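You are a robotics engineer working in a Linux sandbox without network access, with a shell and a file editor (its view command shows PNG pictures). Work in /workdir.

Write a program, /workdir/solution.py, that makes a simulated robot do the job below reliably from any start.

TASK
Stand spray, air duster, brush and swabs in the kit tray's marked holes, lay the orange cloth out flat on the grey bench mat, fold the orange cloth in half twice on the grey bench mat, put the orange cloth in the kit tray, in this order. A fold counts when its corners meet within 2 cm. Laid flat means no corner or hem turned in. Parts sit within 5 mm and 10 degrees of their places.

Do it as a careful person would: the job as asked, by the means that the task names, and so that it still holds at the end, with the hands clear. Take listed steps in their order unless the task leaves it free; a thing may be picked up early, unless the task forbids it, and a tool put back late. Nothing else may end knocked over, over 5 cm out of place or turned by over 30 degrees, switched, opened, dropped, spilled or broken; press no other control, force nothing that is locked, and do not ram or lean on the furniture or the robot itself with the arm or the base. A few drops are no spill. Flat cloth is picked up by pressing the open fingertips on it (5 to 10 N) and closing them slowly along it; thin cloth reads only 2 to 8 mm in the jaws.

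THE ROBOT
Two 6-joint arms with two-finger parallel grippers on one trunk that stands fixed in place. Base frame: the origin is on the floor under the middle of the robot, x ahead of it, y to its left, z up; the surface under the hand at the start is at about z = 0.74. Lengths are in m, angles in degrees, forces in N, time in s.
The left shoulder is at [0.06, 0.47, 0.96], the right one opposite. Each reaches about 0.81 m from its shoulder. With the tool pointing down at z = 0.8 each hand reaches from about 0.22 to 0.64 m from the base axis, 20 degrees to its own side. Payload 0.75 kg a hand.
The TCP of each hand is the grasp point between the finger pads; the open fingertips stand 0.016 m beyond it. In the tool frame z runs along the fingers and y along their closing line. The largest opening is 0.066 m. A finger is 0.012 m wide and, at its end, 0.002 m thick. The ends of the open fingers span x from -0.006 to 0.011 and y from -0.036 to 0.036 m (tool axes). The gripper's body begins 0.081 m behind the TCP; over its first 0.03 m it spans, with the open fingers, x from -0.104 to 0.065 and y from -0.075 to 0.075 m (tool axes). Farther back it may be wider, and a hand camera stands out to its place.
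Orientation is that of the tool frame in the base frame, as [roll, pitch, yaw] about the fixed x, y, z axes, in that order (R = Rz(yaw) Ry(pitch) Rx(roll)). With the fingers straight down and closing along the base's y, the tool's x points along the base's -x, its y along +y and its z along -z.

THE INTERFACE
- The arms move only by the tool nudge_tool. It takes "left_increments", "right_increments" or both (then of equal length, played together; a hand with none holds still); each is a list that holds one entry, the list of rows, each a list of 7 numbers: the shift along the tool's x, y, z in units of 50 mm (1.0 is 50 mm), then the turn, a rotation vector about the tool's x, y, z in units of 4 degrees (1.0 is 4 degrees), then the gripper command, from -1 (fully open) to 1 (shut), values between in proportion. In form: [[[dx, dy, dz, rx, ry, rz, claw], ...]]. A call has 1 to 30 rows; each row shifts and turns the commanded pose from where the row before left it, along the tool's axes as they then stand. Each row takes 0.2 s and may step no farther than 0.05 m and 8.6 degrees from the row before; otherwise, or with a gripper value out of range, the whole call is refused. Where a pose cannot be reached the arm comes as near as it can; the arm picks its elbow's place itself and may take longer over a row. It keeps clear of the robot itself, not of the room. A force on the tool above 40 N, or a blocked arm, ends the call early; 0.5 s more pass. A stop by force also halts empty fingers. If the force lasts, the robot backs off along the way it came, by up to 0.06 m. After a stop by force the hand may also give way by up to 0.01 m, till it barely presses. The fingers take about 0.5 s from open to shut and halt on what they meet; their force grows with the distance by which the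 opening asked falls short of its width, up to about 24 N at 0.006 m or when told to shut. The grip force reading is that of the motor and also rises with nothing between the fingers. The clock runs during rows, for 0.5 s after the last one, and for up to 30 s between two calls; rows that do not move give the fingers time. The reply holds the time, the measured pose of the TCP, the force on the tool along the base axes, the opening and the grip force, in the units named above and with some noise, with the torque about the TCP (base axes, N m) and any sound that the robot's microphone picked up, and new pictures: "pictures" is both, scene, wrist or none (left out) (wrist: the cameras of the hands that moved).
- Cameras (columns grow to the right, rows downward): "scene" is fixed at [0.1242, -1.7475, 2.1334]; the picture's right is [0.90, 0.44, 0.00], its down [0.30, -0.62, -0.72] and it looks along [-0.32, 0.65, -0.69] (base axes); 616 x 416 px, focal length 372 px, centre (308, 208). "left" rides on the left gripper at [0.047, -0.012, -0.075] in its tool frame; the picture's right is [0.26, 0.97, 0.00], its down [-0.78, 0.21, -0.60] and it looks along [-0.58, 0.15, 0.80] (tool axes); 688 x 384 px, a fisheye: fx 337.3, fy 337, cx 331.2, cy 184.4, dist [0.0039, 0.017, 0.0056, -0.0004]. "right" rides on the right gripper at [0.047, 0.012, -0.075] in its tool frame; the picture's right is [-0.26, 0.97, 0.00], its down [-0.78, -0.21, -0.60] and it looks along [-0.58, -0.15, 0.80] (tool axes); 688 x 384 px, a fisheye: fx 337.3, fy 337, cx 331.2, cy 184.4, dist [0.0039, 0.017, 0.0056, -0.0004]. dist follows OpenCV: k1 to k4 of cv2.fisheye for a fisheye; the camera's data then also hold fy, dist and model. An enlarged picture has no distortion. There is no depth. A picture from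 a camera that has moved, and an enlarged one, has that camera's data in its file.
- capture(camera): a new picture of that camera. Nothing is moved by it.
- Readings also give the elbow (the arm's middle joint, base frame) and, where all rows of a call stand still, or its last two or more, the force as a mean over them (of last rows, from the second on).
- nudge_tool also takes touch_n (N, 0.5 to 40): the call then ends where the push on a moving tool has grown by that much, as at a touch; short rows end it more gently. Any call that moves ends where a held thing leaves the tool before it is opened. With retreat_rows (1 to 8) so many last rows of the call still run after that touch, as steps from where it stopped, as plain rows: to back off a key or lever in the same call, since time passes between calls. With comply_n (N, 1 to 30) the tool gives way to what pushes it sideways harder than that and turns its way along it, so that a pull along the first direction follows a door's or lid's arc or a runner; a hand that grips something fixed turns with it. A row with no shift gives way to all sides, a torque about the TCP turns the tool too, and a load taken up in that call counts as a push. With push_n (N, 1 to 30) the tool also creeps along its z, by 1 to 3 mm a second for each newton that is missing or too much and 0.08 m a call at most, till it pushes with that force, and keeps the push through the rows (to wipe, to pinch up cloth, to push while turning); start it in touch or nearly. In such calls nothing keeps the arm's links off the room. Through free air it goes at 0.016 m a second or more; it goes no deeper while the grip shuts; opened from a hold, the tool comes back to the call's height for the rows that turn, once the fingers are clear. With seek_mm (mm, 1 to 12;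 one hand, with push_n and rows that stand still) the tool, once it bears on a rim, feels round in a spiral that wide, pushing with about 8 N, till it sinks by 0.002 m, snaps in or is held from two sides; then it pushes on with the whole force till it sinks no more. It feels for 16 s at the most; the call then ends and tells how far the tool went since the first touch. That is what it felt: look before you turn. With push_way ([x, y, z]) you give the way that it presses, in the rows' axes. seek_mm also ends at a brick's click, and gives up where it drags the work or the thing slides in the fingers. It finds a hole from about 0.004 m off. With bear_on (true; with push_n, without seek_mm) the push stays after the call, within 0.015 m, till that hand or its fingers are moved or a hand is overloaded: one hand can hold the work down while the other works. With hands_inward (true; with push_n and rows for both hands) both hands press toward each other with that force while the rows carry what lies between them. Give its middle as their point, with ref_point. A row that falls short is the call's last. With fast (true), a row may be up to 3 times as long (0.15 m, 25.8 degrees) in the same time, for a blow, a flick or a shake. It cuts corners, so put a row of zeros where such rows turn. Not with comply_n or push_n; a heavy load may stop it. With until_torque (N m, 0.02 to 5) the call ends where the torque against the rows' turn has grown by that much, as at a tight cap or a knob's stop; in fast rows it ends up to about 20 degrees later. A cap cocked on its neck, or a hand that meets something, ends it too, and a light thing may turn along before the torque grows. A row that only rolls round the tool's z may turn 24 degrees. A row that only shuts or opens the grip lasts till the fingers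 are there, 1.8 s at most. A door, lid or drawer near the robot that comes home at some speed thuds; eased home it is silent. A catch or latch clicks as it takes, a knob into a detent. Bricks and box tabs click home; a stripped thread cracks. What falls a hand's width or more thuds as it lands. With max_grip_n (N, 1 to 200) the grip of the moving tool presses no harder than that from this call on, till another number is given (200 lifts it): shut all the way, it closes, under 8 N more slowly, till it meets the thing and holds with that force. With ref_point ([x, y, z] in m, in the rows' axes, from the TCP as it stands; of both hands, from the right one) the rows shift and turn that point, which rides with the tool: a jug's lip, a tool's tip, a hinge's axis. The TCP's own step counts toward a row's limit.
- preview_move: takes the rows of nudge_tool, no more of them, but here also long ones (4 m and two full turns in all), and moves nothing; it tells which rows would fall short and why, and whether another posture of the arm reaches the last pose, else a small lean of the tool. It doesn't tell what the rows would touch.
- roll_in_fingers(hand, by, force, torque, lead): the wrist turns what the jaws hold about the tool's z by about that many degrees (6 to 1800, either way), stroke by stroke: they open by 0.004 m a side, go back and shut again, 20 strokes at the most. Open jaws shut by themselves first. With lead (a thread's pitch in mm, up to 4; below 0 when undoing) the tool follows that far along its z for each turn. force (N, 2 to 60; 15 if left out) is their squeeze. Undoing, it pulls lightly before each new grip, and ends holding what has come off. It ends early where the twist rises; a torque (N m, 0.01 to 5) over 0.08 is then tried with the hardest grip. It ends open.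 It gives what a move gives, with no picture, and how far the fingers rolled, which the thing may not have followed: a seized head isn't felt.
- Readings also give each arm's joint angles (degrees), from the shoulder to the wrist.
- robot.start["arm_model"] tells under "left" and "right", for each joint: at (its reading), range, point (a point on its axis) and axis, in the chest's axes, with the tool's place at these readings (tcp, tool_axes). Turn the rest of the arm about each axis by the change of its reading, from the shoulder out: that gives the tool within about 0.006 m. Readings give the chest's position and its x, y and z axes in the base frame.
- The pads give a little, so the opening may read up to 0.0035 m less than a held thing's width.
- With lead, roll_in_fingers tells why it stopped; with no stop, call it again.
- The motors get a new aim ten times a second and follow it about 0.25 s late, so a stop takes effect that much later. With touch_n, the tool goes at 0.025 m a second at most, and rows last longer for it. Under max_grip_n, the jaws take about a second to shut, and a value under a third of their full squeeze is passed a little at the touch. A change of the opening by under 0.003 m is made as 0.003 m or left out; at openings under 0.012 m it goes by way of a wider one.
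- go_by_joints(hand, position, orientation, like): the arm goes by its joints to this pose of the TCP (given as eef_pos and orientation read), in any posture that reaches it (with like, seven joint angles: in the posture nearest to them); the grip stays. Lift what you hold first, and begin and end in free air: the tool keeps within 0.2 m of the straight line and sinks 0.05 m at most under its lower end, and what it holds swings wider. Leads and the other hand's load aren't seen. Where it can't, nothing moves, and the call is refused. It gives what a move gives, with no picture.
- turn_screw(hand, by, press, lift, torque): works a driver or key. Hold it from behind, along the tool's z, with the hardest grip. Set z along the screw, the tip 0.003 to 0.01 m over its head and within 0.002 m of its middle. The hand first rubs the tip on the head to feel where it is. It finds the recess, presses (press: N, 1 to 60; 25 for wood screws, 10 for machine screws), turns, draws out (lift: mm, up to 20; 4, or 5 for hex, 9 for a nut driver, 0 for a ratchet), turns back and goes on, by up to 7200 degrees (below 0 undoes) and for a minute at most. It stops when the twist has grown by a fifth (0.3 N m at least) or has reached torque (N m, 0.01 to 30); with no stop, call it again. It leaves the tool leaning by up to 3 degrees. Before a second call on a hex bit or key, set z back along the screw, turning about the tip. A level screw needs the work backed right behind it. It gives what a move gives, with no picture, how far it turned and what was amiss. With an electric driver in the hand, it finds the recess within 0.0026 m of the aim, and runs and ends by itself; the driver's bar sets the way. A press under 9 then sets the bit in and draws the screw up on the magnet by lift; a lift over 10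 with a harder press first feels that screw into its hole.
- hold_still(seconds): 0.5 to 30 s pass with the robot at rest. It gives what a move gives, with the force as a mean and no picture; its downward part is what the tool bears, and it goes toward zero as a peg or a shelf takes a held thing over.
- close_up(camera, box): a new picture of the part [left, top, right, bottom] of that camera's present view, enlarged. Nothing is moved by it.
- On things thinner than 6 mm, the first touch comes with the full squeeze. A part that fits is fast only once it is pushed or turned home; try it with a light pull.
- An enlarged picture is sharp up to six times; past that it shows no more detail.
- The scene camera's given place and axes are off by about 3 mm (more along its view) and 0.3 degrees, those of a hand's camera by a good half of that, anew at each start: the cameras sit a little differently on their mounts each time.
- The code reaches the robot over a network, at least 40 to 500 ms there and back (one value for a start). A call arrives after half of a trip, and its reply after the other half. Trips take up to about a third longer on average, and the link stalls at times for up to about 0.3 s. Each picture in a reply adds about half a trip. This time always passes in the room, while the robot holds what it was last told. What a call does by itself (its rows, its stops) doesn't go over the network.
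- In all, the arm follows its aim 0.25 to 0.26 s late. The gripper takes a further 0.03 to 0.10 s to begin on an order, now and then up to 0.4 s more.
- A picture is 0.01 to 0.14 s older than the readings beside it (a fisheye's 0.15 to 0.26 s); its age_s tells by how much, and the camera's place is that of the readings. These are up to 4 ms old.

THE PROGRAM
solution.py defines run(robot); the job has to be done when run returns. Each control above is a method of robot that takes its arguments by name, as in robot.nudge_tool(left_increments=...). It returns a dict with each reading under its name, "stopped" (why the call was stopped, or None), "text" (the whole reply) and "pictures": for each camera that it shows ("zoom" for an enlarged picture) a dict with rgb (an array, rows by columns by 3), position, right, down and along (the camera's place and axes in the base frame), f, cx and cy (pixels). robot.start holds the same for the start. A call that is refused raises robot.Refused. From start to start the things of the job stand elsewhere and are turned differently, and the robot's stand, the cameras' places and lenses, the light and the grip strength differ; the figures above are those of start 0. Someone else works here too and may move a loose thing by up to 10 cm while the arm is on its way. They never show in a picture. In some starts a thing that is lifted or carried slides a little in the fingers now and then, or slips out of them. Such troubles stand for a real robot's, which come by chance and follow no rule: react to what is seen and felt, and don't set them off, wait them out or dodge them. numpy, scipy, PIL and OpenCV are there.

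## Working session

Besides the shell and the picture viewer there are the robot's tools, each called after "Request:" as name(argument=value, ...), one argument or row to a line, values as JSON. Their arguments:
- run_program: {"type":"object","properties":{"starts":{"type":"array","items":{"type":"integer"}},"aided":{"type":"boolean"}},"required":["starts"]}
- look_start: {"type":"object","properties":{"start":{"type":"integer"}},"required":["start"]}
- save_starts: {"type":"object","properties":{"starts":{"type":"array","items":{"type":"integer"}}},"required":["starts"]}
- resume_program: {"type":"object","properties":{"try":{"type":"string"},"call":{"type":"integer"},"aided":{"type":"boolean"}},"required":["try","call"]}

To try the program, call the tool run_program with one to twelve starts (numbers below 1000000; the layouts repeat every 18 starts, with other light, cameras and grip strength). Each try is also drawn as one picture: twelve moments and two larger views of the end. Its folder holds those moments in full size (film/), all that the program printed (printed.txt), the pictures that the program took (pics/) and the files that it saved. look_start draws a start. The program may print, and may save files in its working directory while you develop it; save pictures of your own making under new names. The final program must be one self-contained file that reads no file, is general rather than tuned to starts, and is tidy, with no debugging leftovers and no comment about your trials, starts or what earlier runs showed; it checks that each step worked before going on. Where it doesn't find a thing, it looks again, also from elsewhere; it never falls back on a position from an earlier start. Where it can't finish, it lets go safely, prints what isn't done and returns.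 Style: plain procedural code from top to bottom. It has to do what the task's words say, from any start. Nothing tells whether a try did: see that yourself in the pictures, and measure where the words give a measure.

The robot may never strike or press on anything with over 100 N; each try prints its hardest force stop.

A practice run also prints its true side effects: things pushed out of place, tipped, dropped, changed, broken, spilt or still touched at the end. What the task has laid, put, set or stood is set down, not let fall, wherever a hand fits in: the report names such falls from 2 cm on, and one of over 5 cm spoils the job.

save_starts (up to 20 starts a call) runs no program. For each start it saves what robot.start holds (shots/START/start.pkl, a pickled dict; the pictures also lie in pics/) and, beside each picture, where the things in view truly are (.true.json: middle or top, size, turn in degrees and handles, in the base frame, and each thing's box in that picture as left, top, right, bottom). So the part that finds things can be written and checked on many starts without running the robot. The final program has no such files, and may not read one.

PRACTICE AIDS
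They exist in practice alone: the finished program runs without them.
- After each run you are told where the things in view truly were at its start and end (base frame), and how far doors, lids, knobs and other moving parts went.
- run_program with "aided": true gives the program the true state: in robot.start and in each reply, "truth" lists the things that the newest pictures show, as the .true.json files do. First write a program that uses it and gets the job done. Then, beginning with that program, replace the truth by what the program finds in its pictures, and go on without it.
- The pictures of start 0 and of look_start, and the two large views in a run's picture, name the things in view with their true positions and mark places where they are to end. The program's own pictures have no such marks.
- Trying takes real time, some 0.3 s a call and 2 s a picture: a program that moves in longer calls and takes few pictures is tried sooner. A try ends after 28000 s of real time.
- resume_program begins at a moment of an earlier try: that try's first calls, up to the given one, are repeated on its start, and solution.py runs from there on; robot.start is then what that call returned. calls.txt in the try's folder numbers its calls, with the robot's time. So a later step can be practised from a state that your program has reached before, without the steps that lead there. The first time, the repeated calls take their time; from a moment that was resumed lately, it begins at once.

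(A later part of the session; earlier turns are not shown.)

```bash
cd /workdir; cp -r dev/src dev/src_1700; cat dev/src/p30*.py dev/src/p35*.py
```

```text
# ---------------------------------------------------------------- pictures

# Corners of a finger in the tool's axes; y counts outward from its pad.
FINGER = np.array([(x, y, z) for xs, ys, z in (((-0.002, 0.009), (0, 0.003), TIP), ((-0.03, 0.034), (0, 0.03), -0.047))
                   for x in xs for y in ys])
WIDE, NEAR = (50, 0, 620, 100), (150, 0, 520, 60)


def look(hand, box=WIDE):
    """An enlarged picture from a hand's camera, with the camera's true place."""
    picture = world.robot.close_up(camera=hand, box=[float(edge) for edge in box])["pictures"]["zoom"]
    return make_view(hand, picture)


def make_view(hand, picture):
    left, _, right = np.linalg.svd(np.column_stack([picture["right"], picture["down"], picture["along"]]))
    view = Bag(hand=hand, f=picture["f"], centre=np.array([picture["cx"], picture["cy"]]) - 0.5,
               read=(np.array(picture["position"], float), left @ right), tool=reading(hand),
               arm=posture(hand, *reading(hand)), play=np.zeros(6), marks=[], tints={})
    view.rgb = cv2.GaussianBlur(np.asarray(picture["rgb"], np.float32), (0, 0), 0.7)
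    logs = np.log(view.rgb + 12)
    view.grey, view.light = view.rgb.mean(2), logs.mean(2)
    view.blueness = logs[..., 2] - logs[..., 0]
    view.greenness = logs[..., 1] - (logs[..., 0] + logs[..., 2]) / 2
    fingers = np.zeros(view.grey.shape, np.uint8)
    view.position, view.axes = view.read
    for side in (-1, 1):
        corners = view.tool[0] + ((FINGER + [0, opening(hand) / 2, 0]) * [1, side, 1]) @ view.tool[1].T
        cv2.fillConvexPoly(fingers, cv2.convexHull(np.round(project(view, corners)).astype(np.int32)), 1)
    view.clear = (cv2.distanceTransform(1 - fingers, cv2.DIST_L2, 3) > 0.035 * view.f).astype(np.float32)
    place_view(view)
    return view


def place_view(view):
    rotation, shift = correction(view.hand, view.arm, view.play)
    error, (position, axes) = world.error[view.hand], view.read
    view.position = rotation @ (position + axes @ error[11:14]) + shift
    view.axes = rotation @ axes @ turn(error[14:17])


def project(view, points):
    """Pixels of points; those behind the camera land far outside the picture."""
    seen = (np.asarray(points, float) - view.position) @ view.axes
    return np.clip(view.f * seen[..., :2] / np.maximum(seen[..., 2:], 1e-4) + view.centre, -3e4, 3e4)


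def camera_rays(view, pixels):
    pixels = np.asarray(pixels, float)
    return np.concatenate([(pixels - view.centre) / view.f, np.ones(pixels.shape[:-1] + (1,))], -1)


def on_level(view, pixels, z):
    """Where the pixels' rays meet the height z."""
    rays = camera_rays(view, pixels) @ view.axes.T
    return view.position + rays * ((z - view.position[2]) / np.minimum(rays[..., 2], -1e-3))[..., None]


def sample(layer, pixels):
    """A picture layer's values at pixels, 0 outside it."""
    flat = np.asarray(pixels, np.float32).reshape(-1, 2)
    padded = np.pad(flat, ((0, -len(flat) % 1000), (0, 0))).reshape(-1, 1000, 2)
    values = cv2.remap(layer, padded, None, cv2.INTER_LINEAR)
    return values.reshape(-1, *layer.shape[2:])[:len(flat)].reshape(pixels.shape[:-1] + layer.shape[2:])


def level_grid(low, high, z, cell):
    """Points of a level grid; its rows run with x and its columns with y."""
    x, y = np.meshgrid(np.arange(low[0], high[0], cell), np.arange(low[1], high[1], cell), indexing="ij")
    return np.stack([x, y, np.full(x.shape, z)], -1)


def mat_colour(view):
    """Brightness, blueness and greenness of the mat: the commonest light, dull colour on the bench."""
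    frame, half = (world.mat, 0.3) if world.mat is not None else ((0.5, -0.03, 0), 0.22)
    pixels = project(view, to_base(frame, level_grid((-half, -half), (half, half), TABLE, 0.005)))
    values = np.stack([sample(layer, pixels) for layer in (view.grey, view.blueness, view.greenness)], -1)
    usable = (sample(view.clear, pixels) > 0.99) & (abs(values[..., 1]) < 0.45) & (abs(values[..., 2]) < 0.15)
    if usable.sum() < 30:
        return np.array([np.percentile(view.grey, 75), 0.1, 0.0])
    values = values[usable]
    return np.median(values[values[:, 0] > 0.7 * np.percentile(values[:, 0], 85)], 0)


def tint(view, name, colours=COLOURS):
    """How strongly each pixel has a thing's colour; it counts as that colour from 1 on."""
    if name not in view.tints:
        angle, narrow, least = colours[name]
        x, y, _ = heading(angle).astype(np.float32)
        blue, green = view.blueness - world.cast[view.hand][1], view.greenness - world.cast[view.hand][2]
        view.tints[name] = ((x * blue + y * green - narrow * abs(x * green - y * blue)) / least).astype(np.float32)
    return view.tints[name]


def profiles(view, points, normals, reach, width, tangents=None):
    """Pixels on short lines across an edge at its points, and the pixels per metre across it."""
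    pixels = project(view, points)
    tangents = np.cross(UP, normals) if tangents is None else tangents
    along = unit(project(view, points + 1e-3 * tangents) - pixels)
    across = along[:, ::-1] * [-1, 1]
    scale = ((project(view, points + 1e-3 * normals) - pixels) * across).sum(1) * 1e3
    across *= np.where(scale < 0, -1, 1)[:, None]
    offsets, sideways = np.arange(-reach - 5, reach + 5.1, 0.5), np.arange(-width, width + 0.1)
    grid = (pixels[:, None, None] + offsets[:, None, None] * across[:, None, None]
            + sideways[:, None] * along[:, None, None])
    return grid, abs(scale)


def peaks(response, grid, least):
    """Which profiles have a clear peak, and its pixel on each."""
    rows = np.arange(len(response))
    index = response[:, 10:-10].argmax(1) + 10
    before, top, after = (response[rows, index + step] for step in (-1, 0, 1))
    good = (top > least) & (before > 0) & (after > 0) & (top >= before) & (top >= after)
    share = np.clip(0.5 * (before - after) / (before - 2 * top + after - 1e-9), -0.5, 0.5)
    middle = grid[:, :, grid.shape[2] // 2]
    return good, middle[rows, index] + share[:, None] * (middle[rows, index + 1] - middle[rows, index])


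def slope(values, sigma=1.4):
    """Change per pixel along profiles sampled every half pixel."""
    return 2 * gaussian_filter1d(values, sigma, axis=1, order=1)


# ---------------------------------------------------------------- the mat, the tray and calibration

MAT_SIDES = [(np.array(normal, float), half) for normal, half in
             (((1, 0, 0), MAT_HALF[0]), ((-1, 0, 0), MAT_HALF[0]),
              ((0, 1, 0), MAT_HALF[1]), ((0, -1, 0), MAT_HALF[1]))]


def add_marks(view, thing, pixels, points, normals, scale):
    """Notes pixels that lie on edges of the mat or the tray; points and normals are in its frame."""
    if len(pixels):
        normals = np.broadcast_to(normals, (len(pixels), 3))
        points = np.broadcast_to(points, (len(pixels), 3))
        view.marks.append(Bag(thing=thing, rays=camera_rays(view, pixels), normals=normals,
                              offsets=(points * normals).sum(1), z=points[0, 2], scale=scale))


def search_mat_edges(view):
    """Marks the longest straight border of the mat's colour on each side, wherever it is."""
    cell = 0.0025
    grid = level_grid((0.0, -0.7), (1.1, 0.65), TABLE, cell)
    pixels = project(view, grid)
    grey, blueness, greenness, clear = (cv2.GaussianBlur(sample(layer, pixels), (0, 0), 0.8) for layer in
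                                        (view.grey, view.blueness, view.greenness, view.clear))
    colour = mat_colour(view)
    lit = (clear > 0.99) & (grey > 0.5 * colour[0])
    like = (lit & (abs(blueness - colour[1]) < 0.1) & (abs(greenness - colour[2]) < 0.05)).astype(np.float32)
    view.marks, found = [], []
    for normal, half in MAT_SIDES:
        axis, sign = int(abs(normal[1])), int(normal.sum())
        inner, outer = np.roll(blueness, 2 * sign, axis), np.roll(blueness, -sign, axis)
        deep = np.roll(cv2.blur(like, (3, 15) if axis == 0 else (15, 3)), 10 * sign, axis) > 0.8
        edge = deep & lit & (inner - outer > 0.05) & (inner - outer < 0.5) & np.roll(clear > 0.99, -3 * sign, axis)
        edge &= np.roll(blueness, -3 * sign, axis) > colour[1] - 0.7
        points = grid[edge]
        best = np.zeros(len(points), bool)
        for lean in np.arange(-0.25, 0.25, 0.01) if len(points) else ():
            bins = np.floor((points[:, axis] + lean * points[:, 1 - axis] + 2) / cell).astype(int)
            near = abs(bins - np.convolve(np.bincount(bins), np.ones(3), "same").argmax()) <= 1
            best = near if near.sum() > best.sum() else best
        if len(np.unique(points[best, 1 - axis])) * cell > 0.1:
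            chosen = np.flatnonzero(best)[::20]
            add_marks(view, "mat", pixels[edge][chosen], at_height(normal * half, TABLE), normal, 250.0)
            found.append((axis, np.median(points[best, axis]) - sign * half))
    return found


def mark_mat_edges(view, reach):
    """Marks the mat's edges near where they are expected: its border is less blue than the mat."""
    brightness = mat_colour(view)[0]
    for normal, half in MAT_SIDES:
        local = at_height(normal * half, TABLE) + np.linspace(-0.33, 0.33, 45)[:, None] * np.cross(UP, normal)
        normals = np.tile(turn(UP * world.mat[2]) @ normal, (len(local), 1))
        grid, scale = profiles(view, to_base(world.mat, local), normals, reach, 4)
        grey, blueness = (sample(layer, grid).mean(2) for layer in (view.grey, view.blueness))
        lit = (np.roll(grey, 7, 1) > 0.5 * brightness) & (np.roll(grey, -2, 1) > 0.5 * brightness)
        good, pixels = peaks(-slope(blueness) * lit, grid, 0.018)
        good &= sample(view.clear, grid).min((1, 2)) > 0.99
        if good.sum() > 4:
            add_marks(view, "mat", pixels[good], local[good], normal, scale[good])


def mark_rack(view, reach):
    """Marks the rims of the tray's empty holes and the long edges of the rack that holds them."""
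    angles = np.linspace(0, 2 * np.pi, 24, endpoint=False)
    ring = np.column_stack([np.cos(angles), np.sin(angles), 0 * angles])
    length = np.linspace(-0.095, 0.095, 16)[:, None] * [0, 1, 0]
    forward = np.tile([1.0, 0, 0], (16, 1))
    edges = [([HOLE_X, y, RACK_TOP] + radius * ring, ring, 1, 1)
             for name, (y, radius) in HOLES.items() if name not in world.filled]
    camera_x = to_frame(world.tray, view.position)[0]
    if camera_x < RACK_X[1] - 0.03:
        edges.append(([RACK_X[1], 0, RACK_TOP] + length, forward, 1, 3))
    if camera_x < RACK_X[0] - 0.02:
        edges.append(([RACK_X[0], 0, RACK_TOP] + length, forward, 1, 3))
    for local, normals, sign, width in edges:
        grid, scale = profiles(view, to_base(world.tray, local), normals @ turn(UP * world.tray[2]).T, reach, width)
        good, pixels = peaks(sign * slope(sample(view.light, grid).mean(2), 1.2), grid, 0.045)
        good &= sample(view.clear, grid).min((1, 2)) > 0.99
        if good.mean() > 0.4:
            add_marks(view, "tray", pixels[good], local[good], normals[good], scale[good])


def mark_errors(view):
    """How many pixels a view's marks are off, and how that changes with each unknown."""
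    misses, slopes = [], []
    for mark in view.marks:
        frame = getattr(world, mark.thing)
        rays = mark.rays @ view.axes.T
        points = view.position + rays * ((mark.z - view.position[2]) / rays[:, 2])[:, None]
        normals = mark.normals @ turn(UP * frame[2]).T
        lever = points - [frame[0], frame[1], 0]
        pull = normals - UP * ((normals * rays).sum(1) / rays[:, 2])[:, None]
        own = np.column_stack(
            [(np.cross(axis, points - point) * pull).sum(1) for axis, point in zip(view.arm.axes, view.arm.points)]
            + [pull, np.cross(points - SHOULDER[view.hand], pull)[:, :2], pull @ view.axes,
               np.cross(points - view.position, pull) @ view.axes])
        rows = np.zeros((len(points), 40))
        first = 17 * HANDS.index(view.hand)
        rows[:, first:first + 17] = own
        first = 34 if mark.thing == "mat" else 37
        rows[:, first:first + 3] = -np.column_stack([normals[:, :2], np.cross(lever, normals)[:, 2]])
        misses.append(((lever * normals).sum(1) - mark.offsets) * mark.scale)
        slopes.append(rows * np.reshape(mark.scale, (-1, 1)))
    return np.concatenate(misses), np.concatenate(slopes)


def adjust(views, tolerance, free=slice(0, 40), rounds=4):
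    """Fits the arms' errors and the places of mat and tray to the marks. Returns their covariance."""
    views = [view for view in views if view.marks]
    spread = np.r_[ERROR_SPREAD, ERROR_SPREAD, [1.0] * 6]
    for _ in range(rounds):
        matrix = np.diag(spread ** -2)
        vector = -np.r_[world.error["left"], world.error["right"], np.zeros(6)] / spread ** 2
        plays = []
        for view in views:
            misses, slopes = mark_errors(view)
            weights = 1 / (1 + (misses / tolerance) ** 2) / max(tolerance, 0.6) ** 2
            joints = slopes[:, 17 * HANDS.index(view.hand):][:, :6]
            inverse = np.linalg.inv(joints.T @ (joints * weights[:, None]) + np.eye(6) / JOINT_PLAY ** 2)
            own = -joints.T @ (weights * misses) - view.play / JOINT_PLAY ** 2
            shared = slopes.T @ (joints * weights[:, None])
            matrix += slopes.T @ (slopes * weights[:, None]) - shared @ inverse @ shared.T
            vector += -slopes.T @ (weights * misses) - shared @ inverse @ own
            plays.append((inverse, own, shared))
        change = np.zeros(40)
        change[free] = np.linalg.solve(matrix[free, free], vector[free])
        world.error = {"left": world.error["left"] + change[:17], "right": world.error["right"] + change[17:34]}
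        world.mat = world.mat + change[34:37]
        if world.tray is not None:
            world.tray = world.tray + change[37:]
        for view, (inverse, own, shared) in zip(views, plays):
            view.play = view.play + inverse @ (own - shared.T @ change)
            place_view(view)
    return np.linalg.inv(matrix[free, free])


def plan_view(views, low, high, z, cell, layer):
    """The mean of a layer over the views, seen from above, and where any view shows it."""
    grid = level_grid(low, high, z, cell)
    total, weight = np.zeros(grid.shape[:2], np.float32), np.zeros(grid.shape[:2], np.float32)
    for view in views:
        pixels = project(view, grid)
        share = (sample(view.clear, pixels) > 0.99) * (unit(view.position - grid)[..., 2] ** 6).astype(np.float32)
        total += share * sample(layer(view), pixels)
        weight += share
    return grid, total / np.maximum(weight, 1e-6), weight > 1e-3


def tray_picture(local):
    """How bright the tray and the mat round it look from above, against the mat."""
    x, y = local[..., 0], local[..., 1]
    picture = np.where((abs(x) < TRAY_HALF[0]) & (abs(y) < TRAY_HALF[1]), 0.45, 1.0)
    for hole_y, radius in HOLES.values():
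        picture[np.hypot(x - HOLE_X, y - hole_y) < radius] = 0.2
        picture[(abs(x - 0.081) < 0.004) & (abs(y - hole_y) < 0.016)] = 0.9
    return picture.astype(np.float32)


def search_tray(views):
    """The tray's frame, by sliding and turning its picture over the bench; None if nothing fits."""
    def shade(view):
        return np.where(view.blueness < -0.5, 1, np.minimum(view.grey / mat_colour(view)[0], 1)).astype(np.float32)

    def best_fit(centre, reach, cell, yaws, middle, half):
        grid, seen, shown = plan_view(views, centre - reach, centre + reach, RACK_TOP, cell, shade)
        shown = shown.astype(np.float32)
        size = np.hypot(*half)
        patch = level_grid((-size, -size), (size, size), 0, cell)
        fits = []
        for yaw in yaws:
            local = to_frame((0, 0, yaw), patch)
            window = ((abs(local[..., 0]) < half[0]) & (abs(local[..., 1]) < half[1])).astype(np.float32)
            picture = tray_picture(local + middle) * window
            count, own, own2, other, other2, both = (cv2.matchTemplate(a, b, cv2.TM_CCORR) for a, b in (
                (shown, window), (shown, picture), (shown, picture ** 2), (seen * shown, window),
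                (seen ** 2 * shown, window), (seen * shown, picture)))
            count = np.maximum(count, 1)
            spread = np.maximum(own2 - own ** 2 / count, 1e-2) * np.maximum(other2 - other ** 2 / count, 1e-2)
            score = (both - own * other / count) / np.sqrt(spread) * np.minimum(count / window.sum() / 0.6, 1)
            place = grid[np.unravel_index(score.argmax(), score.shape)] + size - turn(UP * yaw) @ middle
            fits.append((score.max(), place[0], place[1], yaw))
        return max(fits)

    # Once the tray has been seen, its heading is about known, and things in the holes blur its picture.
    known = world.tray is not None
    yaws = world.tray[2] + np.radians(np.arange(-32, 33, 4)) if known else np.radians(np.arange(-90, 90, 4))
    _, x, y, yaw = best_fit(world.mat[:2], 0.55, 0.005, yaws, np.zeros(3), np.add(TRAY_HALF, 0.018))
    middle = np.array([0.118, 0, 0])
    score, *frame = max(best_fit(to_base((x, y, way), middle)[:2], 0.16, 0.0015,
                                 way + np.radians(np.arange(-4, 4.1, 1)), middle, (0.05, 0.12))
                        for way in ([yaw] if known else [yaw, yaw + np.pi]))
    log("tray search", score, frame)  #DEV
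    return np.array(frame) if score > (0.35 if known else 0.6) else None


def fit_calibration(views):
    """Finds the mat, the tray and the arms' errors from the views. Returns whether they are sure."""
    world.error = {hand: np.zeros(17) for hand in HANDS}
    world.mat = world.tray = None
    edges = []
    for view in views:
        view.play = np.zeros(6)
        place_view(view)
        edges += search_mat_edges(view)
    centres = [[value for axis, value in edges if axis == wanted] for wanted in (0, 1)]
    if not all(centres):
        return False
    world.mat = np.array([np.median(centres[0]), np.median(centres[1]), 0])
    for tolerance in (10, 5, 2.5, 1.2):
        adjust(views, tolerance)
    for reach, tolerance in ((8, 2), (4, 1), (5, 1), (3, 0.5)):
        if reach == 5:
            world.tray = search_tray([view for view in views if view.hand == "right"])
            if world.tray is None:
                return False
        for view in views:
            place_view(view)
            view.marks = []
            mark_mat_edges(view, reach)
            if world.tray is not None:
                mark_rack(view, reach)
        covariance = adjust(views, tolerance)
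    wrists = np.sqrt(np.diag(covariance))[[3, 4, 5, 20, 21, 22]]
    misses = np.concatenate([mark_errors(view)[0] for view in views if view.marks])
    world.cast = {hand: np.median([mat_colour(view) for view in views if view.hand == hand], 0) for hand in HANDS}
    world.debug = (np.degrees(wrists).round(2), np.median(abs(misses)), len(misses))  #DEV
    return wrists.max() < np.radians(0.5) and np.median(abs(misses)) < 0.5


# Poses of the left hand for the first look round (x, y, z, yaw, pitch, roll); the right one mirrors them.
SURVEY = [(0.33, 0.14, 1.06, 0, 15, 0), (0.31, 0.15, 0.98, -38, 0, -15), (0.36, 0.30, 1.05, -45, 20, 10),
          (0.50, 0.29, 0.98, -10, 10, -20), (0.45, 0.22, 1.02, 40, 22, 10), (0.34, 0.28, 0.97, 35, -10, -10),
          (0.42, 0.20, 0.96, 5, -10, 16)]
SECOND_SURVEY = [(0.53, 0.24, 1.05, 15, 28, -10), (0.36, 0.36, 1.06, 25, 10, 15), (0.30, 0.22, 1.06, -20, -15, 0),
                 (0.42, 0.15, 1.0, -55, 10, -8)]


def mirrored(hand, x, y, z, yaw, pitch, roll):
    return np.array([x, y * SIDE[hand], z]), tool(yaw * SIDE[hand], pitch, roll * SIDE[hand])


def begin(robot):
    world.robot, world.reply = robot, robot.start
    world.error = {hand: np.zeros(17) for hand in HANDS}
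    world.command = {hand: reading(hand) for hand in HANDS}
    world.jaws = {hand: OPEN for hand in HANDS}
    world.mat = world.tray = None
    world.filled, world.places, world.held, world.heap, world.done = set(), {}, {}, [], 0


def calibrate():
    """Looks round with both hands until the mat, the tray and the arms' errors are known."""
    views = []
    for poses in (SURVEY, SECOND_SURVEY):
        for place in poses:
            move({hand: [mirrored(hand, *place)] for hand in HANDS}, rest=1)
            views += [look(hand) for hand in HANDS]
        if fit_calibration(views):
            return views
        world.error = {hand: np.zeros(17) for hand in HANDS}
    raise Failed("the mat and the kit tray were not found")
```

```bash
cd /workdir; cat dev/src/p40*.py dev/src/p45*.py; cat dev/build.py
```

```text
# ---------------------------------------------------------------- finding the items
# An item's place is its foot and the direction of its axis.

# How far a place may shift and turn in a fit; each column is one way to do so.
SLIDING = np.diag([0.02, 0.02, 1e-4, 1e-3, 1e-3, 1e-3])
TUMBLING = np.diag([0.02, 0.02, 0.01, 0.2, 0.2, 0.2])


def on_item(place, view, radius, heights, shares):
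    """Points of a cylinder's visible side and their normals; shares of -1 and 1 are on its outline."""
    foot, axis = (np.asarray(part, float)[..., None, :] for part in place)
    toward = view.position - foot
    toward = toward - (toward * axis).sum(-1, keepdims=True) * axis
    edge = np.arccos(np.minimum(radius / np.maximum(norm(toward), 1e-6), 0.95))[..., None]
    heights, shares = (values.reshape(-1, 1) for values in np.meshgrid(heights, shares))
    normals = np.cos(shares * edge) * unit(toward) + np.sin(shares * edge) * np.cross(axis, unit(toward))
    return foot + heights * axis + radius * normals, normals


def band_outline(name, place, view):
    """Points round the coloured band as the camera sees it, with outward normals and tangents."""
    item, axis = ITEMS[name], place[1]
    sides, outward = on_item(place, view, item.radius, np.linspace(*np.add(item.band, (0.004, -0.004)), 14), (-1, 1))
    ends, round_ = on_item(place, view, item.radius, item.band, np.linspace(-0.6, 0.6, 6))
    return (np.vstack([sides, ends]), np.vstack([outward, np.tile([-axis, axis], (6, 1))]),
            np.vstack([np.tile(axis, (len(sides), 1)), np.cross(axis, round_)]))


def likeness(name, places, views):
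    """How many views' worth of the item's colour is seen where it would be, and not round about."""
    item, total = ITEMS[name], 0.0
    heights = np.linspace(item.band[0] + 0.003, item.dyed - 0.003, 8)
    for view in views:
        parts = [project(view, on_item(places, view, *part)[0]) for part in (
            (item.radius, heights, (-0.5, 0, 0.5)), (item.radius + 0.005, heights[1::2], (-1, 1)),
            (item.radius, [item.band[0] - 0.008], (-0.3, 0.3)))]
        seen = [sample(view.clear, pixels) > 0.99 for pixels in parts]
        inside, beside, below = (sample(tint(view, name), pixels) > 1 for pixels in parts)
        length = np.minimum(norm(parts[0][..., 0, :] - parts[0][..., 7, :]) / 20, 1)
        total += length * (np.mean(seen[0] * (1.3 * inside - 0.3), -1) - np.mean(seen[1] & beside, -1)
                           - 0.3 * np.mean(seen[2] & below, -1))
    return total


def edge_strength(view, grid):
    return sum(abs(slope(sample(layer, grid).mean(2))) for layer in (view.light, view.blueness, view.greenness))


def shifted(name, place, change):
    middle = np.mean(ITEMS[name].band)
    axis = turn(change[3:]) @ place[1]
    return place[0] + middle * (place[1] - axis) + change[:3], axis


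def fit_item(name, place, views, spread, reaches=(0.005, 0.0025, 0.0015)):
    """The place at which the band's outline fits the views, and how many points of it were found."""
    change, count = np.zeros(6), 0
    for index, reach in enumerate(reaches):
        found = []
        for view in views:
            points, normals, tangents = band_outline(name, shifted(name, place, spread @ change), view)
            scale = view.f / norm(points.mean(0) - view.position)
            grid, _ = profiles(view, points, normals, max(2, round(reach * scale)), 1, tangents)
            colour = np.maximum(sample(tint(view, name), grid).mean(2), 0)
            if index == 0:
                good, pixels = peaks(-slope(colour, 2.0) * (np.roll(colour, 5, 1) > 1), grid, 0.12)
            else:
                outermost = (colour[:, :12].max(1) > 0.7)[:, None] & (np.roll(colour, -6, 1) + np.roll(colour, -10, 1) < 1.6)
                good, pixels = peaks(edge_strength(view, grid) * gaussian_filter1d(outermost * 1.0, 1.5), grid, 0.04)
            good &= (sample(view.clear, pixels) > 0.99) & (sample(view.clear, grid[:, 10:-10, 1]).mean(1) > 0.6)
            good &= norm(grid[:, 0, 1] - grid[:, -1, 1]) > 1
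            if good.any():
                found.append((view, good, pixels[good], unit(grid[good, -1, 1] - grid[good, 0, 1])))

        def misses(guess):
            trial = shifted(name, place, spread @ guess)
            off = np.concatenate([((project(view, band_outline(name, trial, view)[0][good]) - pixels) * normals).sum(1)
                                  for view, good, pixels, normals in found]) / (600 * reach)
            return np.r_[guess, np.sign(off) * np.sqrt(np.log1p(off ** 2))]

        if not found:
            return place, 0
        result = least_squares(misses, change, max_nfev=12)
        change, count = result.x, int((abs(result.fun[6:]) < 1.4).sum())
    return shifted(name, place, spread @ change), count


def cap_contrast(name, place, views):
    """How much the item's cap, where it would be, differs from what is to both sides of it and from the item's band."""
    item, total = ITEMS[name], 0.0
    heights = item.height - np.linspace(0.004, 0.016, 5)
    for view in views:
        layers = np.dstack([view.light, view.blueness, view.greenness])
        parts = [project(view, on_item(place, view, radius, heights, [share])[0])
                 for radius, share in ((item.cap, -0.4), (item.cap, 0.4), (item.cap + 0.004, -1), (item.cap + 0.004, 1))]
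        gap = project(view, on_item(place, view, item.radius, [item.band[1] + 0.0025], (-0.3, 0, 0.3))[0])
        if sample(view.clear, np.vstack([*parts, gap])).min() > 0.99:
            first, second, *beside = (sample(layers, pixels).mean(0) for pixels in parts)
            total += min(norm((first + second) / 2 - beside).min(), 0.6) - (sample(tint(view, name), gap) > 1.5).mean()
    return total


def likely_points(name, views, levels):
    """The points at these levels over the bench where most views show the item's colour."""
    reach = np.add(MAT_HALF, 0.1)
    points = np.vstack([to_base(world.mat, level_grid(-reach, reach, level, 0.004)).reshape(-1, 3) for level in levels])
    hits = 0
    for view in views:
        patches = cv2.blur(((tint(view, name) > 1) * view.clear).astype(np.float32), (7, 7))
        hits = hits + sample(patches, project(view, points))
    return points[np.argsort(-hits)[:1500]]


def best_guess(name, views, standing):
    """The likeness and the place that fits the views best, by scattering guesses ever closer round the best ones."""
    item, scatter, count = ITEMS[name], np.random.default_rng(0), 4000
    half = (item.band[0] + item.dyed) / 2
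    middles = likely_points(name, views, TABLE + (np.array([half]) if standing else np.arange(item.radius, 0.07, 0.008)))
    axes = np.tile(UP * standing, (len(middles), 1))
    for shift, swing in ((0.003, 1.0), (0.006, 0.3), (0.003, 0.15), (0.0015, 0.06)):
        chosen = scatter.integers(len(middles), size=count)
        axes = unit(axes[chosen] + scatter.normal(0, 0 if standing else swing, (count, 3)))
        axes *= np.sign(axes[:, 2:])
        middles = middles[chosen] + scatter.normal(0, shift, (count, 3))
        lowest = TABLE + half * axes[:, 2] + item.radius * norm(axes[:, :2])
        middles[:, 2] = lowest if standing else np.maximum(middles[:, 2], lowest - 0.002)
        best = np.argsort(2 * middles[:, 2] - likeness(name, (middles - half * axes, axes), views))[:25]
        middles, axes = middles[best], axes[best]
    place = middles[0] - half * axes[0], axes[0]
    return likeness(name, place, views), place


def stands(place):
    return place[1][2] > 0.999 and abs(place[0][2] - TABLE) < 0.002


def find_item(name, views):
    """The item's place, standing or fallen, as the views show it, or None."""
    item = ITEMS[name]
    upright, place = best_guess(name, views, True)
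    fallen, (foot, axis) = best_guess(name, views, False)
    log("find", name, upright, fallen, axis)  #DEV
    if max(upright, fallen) < 0.4:
        return None
    if upright > 0.85 * fallen:
        place, count = fit_item(name, place, views, SLIDING)
    else:
        guesses = [(foot, axis), (foot + (item.band[0] + item.dyed) * axis, -axis)][:1 + int(axis[2] < 0.7)]
        place, count = max((fit_item(name, guess, views, TUMBLING) for guess in guesses),
                           key=lambda fit: cap_contrast(name, fit[0], views))
    return place if count >= 12 else None


def find_in_fingers(name, view, place):
    """The place of an item that may have slid or pivoted between the pads since it had this one, or None."""
    item, (position, axes), (foot, axis) = ITEMS[name], true_pose(view.hand, *view.tool), place
    hinge = axes[:, 1]
    pad = foot + axis * ((position - foot) @ axis)
    slides, swings, leans = (values.ravel() for values in np.meshgrid(
        np.arange(-0.04, 0.03, 0.0015), np.arange(-0.7, 0.7, 0.025), np.arange(-0.05, 0.051, 0.025)))
    ways = unit(np.cos(swings)[:, None] * axis + np.sin(swings)[:, None] * np.cross(hinge, axis) + leans[:, None] * hinge)
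    feet = pad + ways * ((foot - pad) @ axis + slides)[:, None]
    whole = Bag(**{**vars(view), "clear": np.ones_like(view.clear), "tints": {}})
    colour = tint(whole, name, HELD_COLOURS)

    def coloured(radius, heights, shares):
        pixels = project(view, on_item((feet, ways), view, radius, heights, shares)[0])
        return (sample(colour, pixels) > 1).mean(1)

    lower_half = np.linspace(item.band[0] + 0.002, 0.045, 4)
    scores = (0.7 * coloured(item.radius, np.linspace(item.band[0] + 0.002, item.band[1] - 0.002, 8), (-0.5, 0.5))
              + 0.3 * coloured(item.radius - 0.002, lower_half, (-1, 1))
              - 0.3 * coloured(item.radius + 0.002, lower_half, (-1, 1))
              + 0.5 * coloured(item.radius, np.add(item.band, (0.001, -0.001)), (-0.4, 0, 0.4))
              - 0.5 * coloured(item.radius, np.add(item.band, (-0.0015, 0.0015)), (-0.4, 0, 0.4))
              - 0.15 * abs(swings) - 4 * abs(slides) - 0.5 * abs(leans))
    foot, axis = feet[scores.argmax()], ways[scores.argmax()]
    lever, across = foot + axis * np.mean(item.band) - pad, np.cross(hinge, axis)
    spread = np.column_stack([np.r_[0.005 * axis, 0, 0, 0], np.r_[0.001 * across, 0, 0, 0], np.r_[0.001 * hinge, 0, 0, 0],
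                              0.1 * np.r_[np.cross(hinge, lever), hinge], 0.012 * np.r_[np.cross(across, lever), across],
                              np.zeros(6)])
    place, count = fit_item(name, (foot, axis), [whole], spread, (0.003, 0.003, 0.0015))
    log("fingers", scores.max(), slides[scores.argmax()], swings[scores.argmax()], leans[scores.argmax()], count)  #DEV
    return place if scores.max() > 1.05 and count >= 14 else None


# ---------------------------------------------------------------- what is in the way

HEAP_CELL = 0.005


def box_points(xs, ys, zs):
    return np.array(list(product(*(np.linspace(low, high, int((high - low) / 0.016) + 2) for low, high in (xs, ys, zs)))))


HAND_POINTS = np.vstack([box_points((-0.03, 0.03), (-0.075, 0.075), (-0.09, -0.076)),
                         box_points((0.043, 0.068), (-0.025, 0.025), (-0.085, -0.072)),
                         box_points((-0.117, -0.06), (-0.025, 0.025), (-0.11, -0.097))])
FINGER_POINTS = np.array([FINGER[corner] + share * (FINGER[corner + 4] - FINGER[corner])
                          for corner in range(4) for share in np.linspace(0, 1, 7)])


def hand_points(width):
    fingers = FINGER_POINTS + [0, width / 2, 0]
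    return np.vstack([fingers, fingers * [1, -1, 1], HAND_POINTS])


def item_points(name, place):
    """Points round an item's foot and its middle."""
    foot, axis = place
    first = unit(np.cross(axis, (0.6, 0.8, 0.01)))
    ring = np.array([turn(axis * angle) @ first for angle in np.arange(8) * np.pi / 4]) * ITEMS[name].radius
    return np.vstack([foot + ring + height * axis for height in (0, 0.025, 0.05)])


def cloth_votes(views, points):
    """The share of the views that show the cloth's colour at each point, of those that see it, and how many do."""
    seen = orange = 0.0
    for view in views:
        pixels = project(view, points)
        clear = sample(view.clear, pixels) > 0.99
        seen, orange = seen + clear, orange + (clear & (sample(tint(view, "cloth"), pixels) > 1))
    return orange / np.maximum(seen, 1), seen


def map_heap(views):
    """Notes, level by level, how far each place on the mat is from the cloth."""
    reach = np.add(MAT_HALF, 0.1)
    world.heap, filled = [], True
    for height in (0.004, 0.018, 0.032, 0.046):
        grid = to_base(world.mat, level_grid(-reach, reach, TABLE + height, HEAP_CELL))
        filled = cv2.morphologyEx((filled & (cloth_votes(views, grid)[0] > 0.55)).astype(np.uint8),
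                                  cv2.MORPH_OPEN, np.ones((2, 2))) > 0
        distances = cv2.distanceTransform((~filled).astype(np.uint8), cv2.DIST_L2, 3) * HEAP_CELL
        world.heap.append((TABLE + height + 0.016, np.minimum(distances, 1)))


def box_distance(points, low, high):
    return norm(np.maximum(np.maximum(np.subtract(low, points), points - high), 0))


def cloth_distance(points):
    cells = (to_frame(world.mat, points)[..., :2] + np.add(MAT_HALF, 0.1)) / HEAP_CELL
    distance = np.ones(points.shape[:-1])
    for top, distances in world.heap:
        rows, columns = (np.clip(np.round(cells[..., k]).astype(int), 0, distances.shape[k] - 1) for k in (0, 1))
        distance = np.minimum(distance, np.hypot(distances[rows, columns], np.maximum(points[..., 2] - top, 0)))
    return distance


def basin_depth(points):
    """How far inside the walls of the tray's basin each point is, seen from above; below 0 it is outside."""
    return (BASIN_HALF - abs(to_frame(world.tray, points)[..., :2] - (BASIN_X, 0))).min(-1)


def room(points, skip=None, cloth=True):
    """How far each point is from the robot's platform, the wall, the tray, the cloth and the items."""
    points = np.asarray(points, float)
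    tray = box_distance(to_frame(world.tray, points), (*np.negative(TRAY_HALF), 0), (*TRAY_HALF, RACK_TOP))
    distances = [box_distance(points, (-1, -1, PLATFORM_Z[0]), (PLATFORM_FRONT, 1, PLATFORM_Z[1])),
                 MAT_HALF[0] - to_frame(world.mat, points)[..., 0], np.hypot(tray, np.maximum(basin_depth(points), 0))]
    if cloth:
        distances.append(cloth_distance(points))
    for name, (foot, axis) in world.places.items():
        if name != skip:
            item = ITEMS[name]
            along = (points - foot) @ axis
            sideways = norm(points - foot - along[..., None] * axis)
            distances += [np.hypot(np.maximum(sideways - radius, 0), np.maximum(np.maximum(along - top, -along), 0))
                          for radius, top in ((max(item.radius, item.cap), item.height - 0.018), (item.cap, item.height))]
    return np.min(distances, 0)


def swept(points, poses):
    """Points given in the tool's axes, at each of the poses."""
    return np.array([position + points @ axes.T for position, axes in poses])


def route_margin(hand, path, points, skip):
    """By how much a path keeps clear of things and within reach; below 0 it falls short of what is wanted."""
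    poses = [path[0]]
    for first, second in zip(path, path[1:]):
        swing = norm(tool_angles(hand, first[1]) - tool_angles(hand, second[1]))
        count = int(norm(second[0] - first[0]) / 0.015 + swing / 8) + 1
        poses += between(hand, first, second, np.arange(1, count + 1) / count)
    cloud = swept(points, poses)
    gaps = np.minimum(room(cloud, skip), cloud[..., 2] - TABLE).min(1)
    places = np.array([position for position, _ in poses])
    wanted = np.min([gaps[end] - 0.002 + 0.15 * norm((places - places[end])[:, :2]) for end in (0, -1)], 0)
    reach = np.array([ease(hand, *each) for each in poses[::2] + poses[-1:]])
    return min((gaps - np.minimum(wanted, 0.022)).min(), 0.002 * (reach.min() - min(reach[0], reach[-1], 2)))


def route(hand, start, goal, points, skip=None):
    """A way from one pose to another over whatever is between, no higher than it has to be, and its margin."""
    def over(end, level, inward):
        return at_height(end[0] + inward * unit(at_height(SHOULDER[hand] - end[0], 0)), max(end[0][2], level)), end[1]

    best = -np.inf, [goal]
    for first, last in ((0, 0), (0.05, 0), (0, 0.05), (0.05, 0.05), (0.12, 0.12)):
        for level in np.arange(min(start[0][2], goal[0][2]), max(start[0][2], goal[0][2], 1.0), 0.025):
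            path = [over(start, start[0][2] + 0.03, 0)] * (first > 0) + [over(start, level, first), over(goal, level, last)]
            path += [over(goal, goal[0][2] + 0.03, 0)] * (last > 0) + [goal]
            margin = route_margin(hand, [start] + path, points, skip)
            if margin >= 0:
                return margin, path
            best = max(best, (margin, path), key=lambda option: option[0])
    return best


def travel(hand, goal, points=None, skip=None, step=0.035, rest=0):
    """Takes a hand to a pose by a clear way. Returns why it stopped, or None."""
    margin, path = route(hand, pose(hand), goal, hand_points(world.jaws[hand]) if points is None else points, skip)
    log("route", margin, len(path)) if margin < 0 else 0  #DEV
    path = [way for before, way in zip([pose(hand)] + path, path) if way is goal or norm(way[0] - before[0]) > 1e-4]
    return move({hand: path}, step, rest)


def park(*hands):
    """Takes empty hands up and aside."""
    paths = {}
    for hand in hands:
        position, axes = pose(hand)
        paths[hand] = [(at_height(position, max(position[2], 0.93)), axes), mirrored(hand, 0.32, 0.30, 1.04, -35, 12, 0)]
    move(paths, 0.045, rest=1)


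def make_way(hand):
    """Has the other hand out of this one's way."""
    if pose(OTHER[hand])[0][1] * SIDE[OTHER[hand]] < 0.28:
        park(OTHER[hand])


import sys, glob, os
# build.py out [final] extra_files...
out=sys.argv[1]; final='final' in sys.argv
extra=[a for a in sys.argv[2:] if a!='final']
txt=''.join(open(f).read() for f in sorted(glob.glob('/workdir/dev/src/p*.py')))
if final:
    txt=''.join(l for l in txt.splitlines(True) if '#DEV' not in l).rstrip()+'\n'
else:
    txt+=open('/workdir/dev/devtools.py').read()
txt+=''.join('\n'+open(f).read() for f in extra)
compile(txt,out,'exec')
open(out,'w').write(txt)
```

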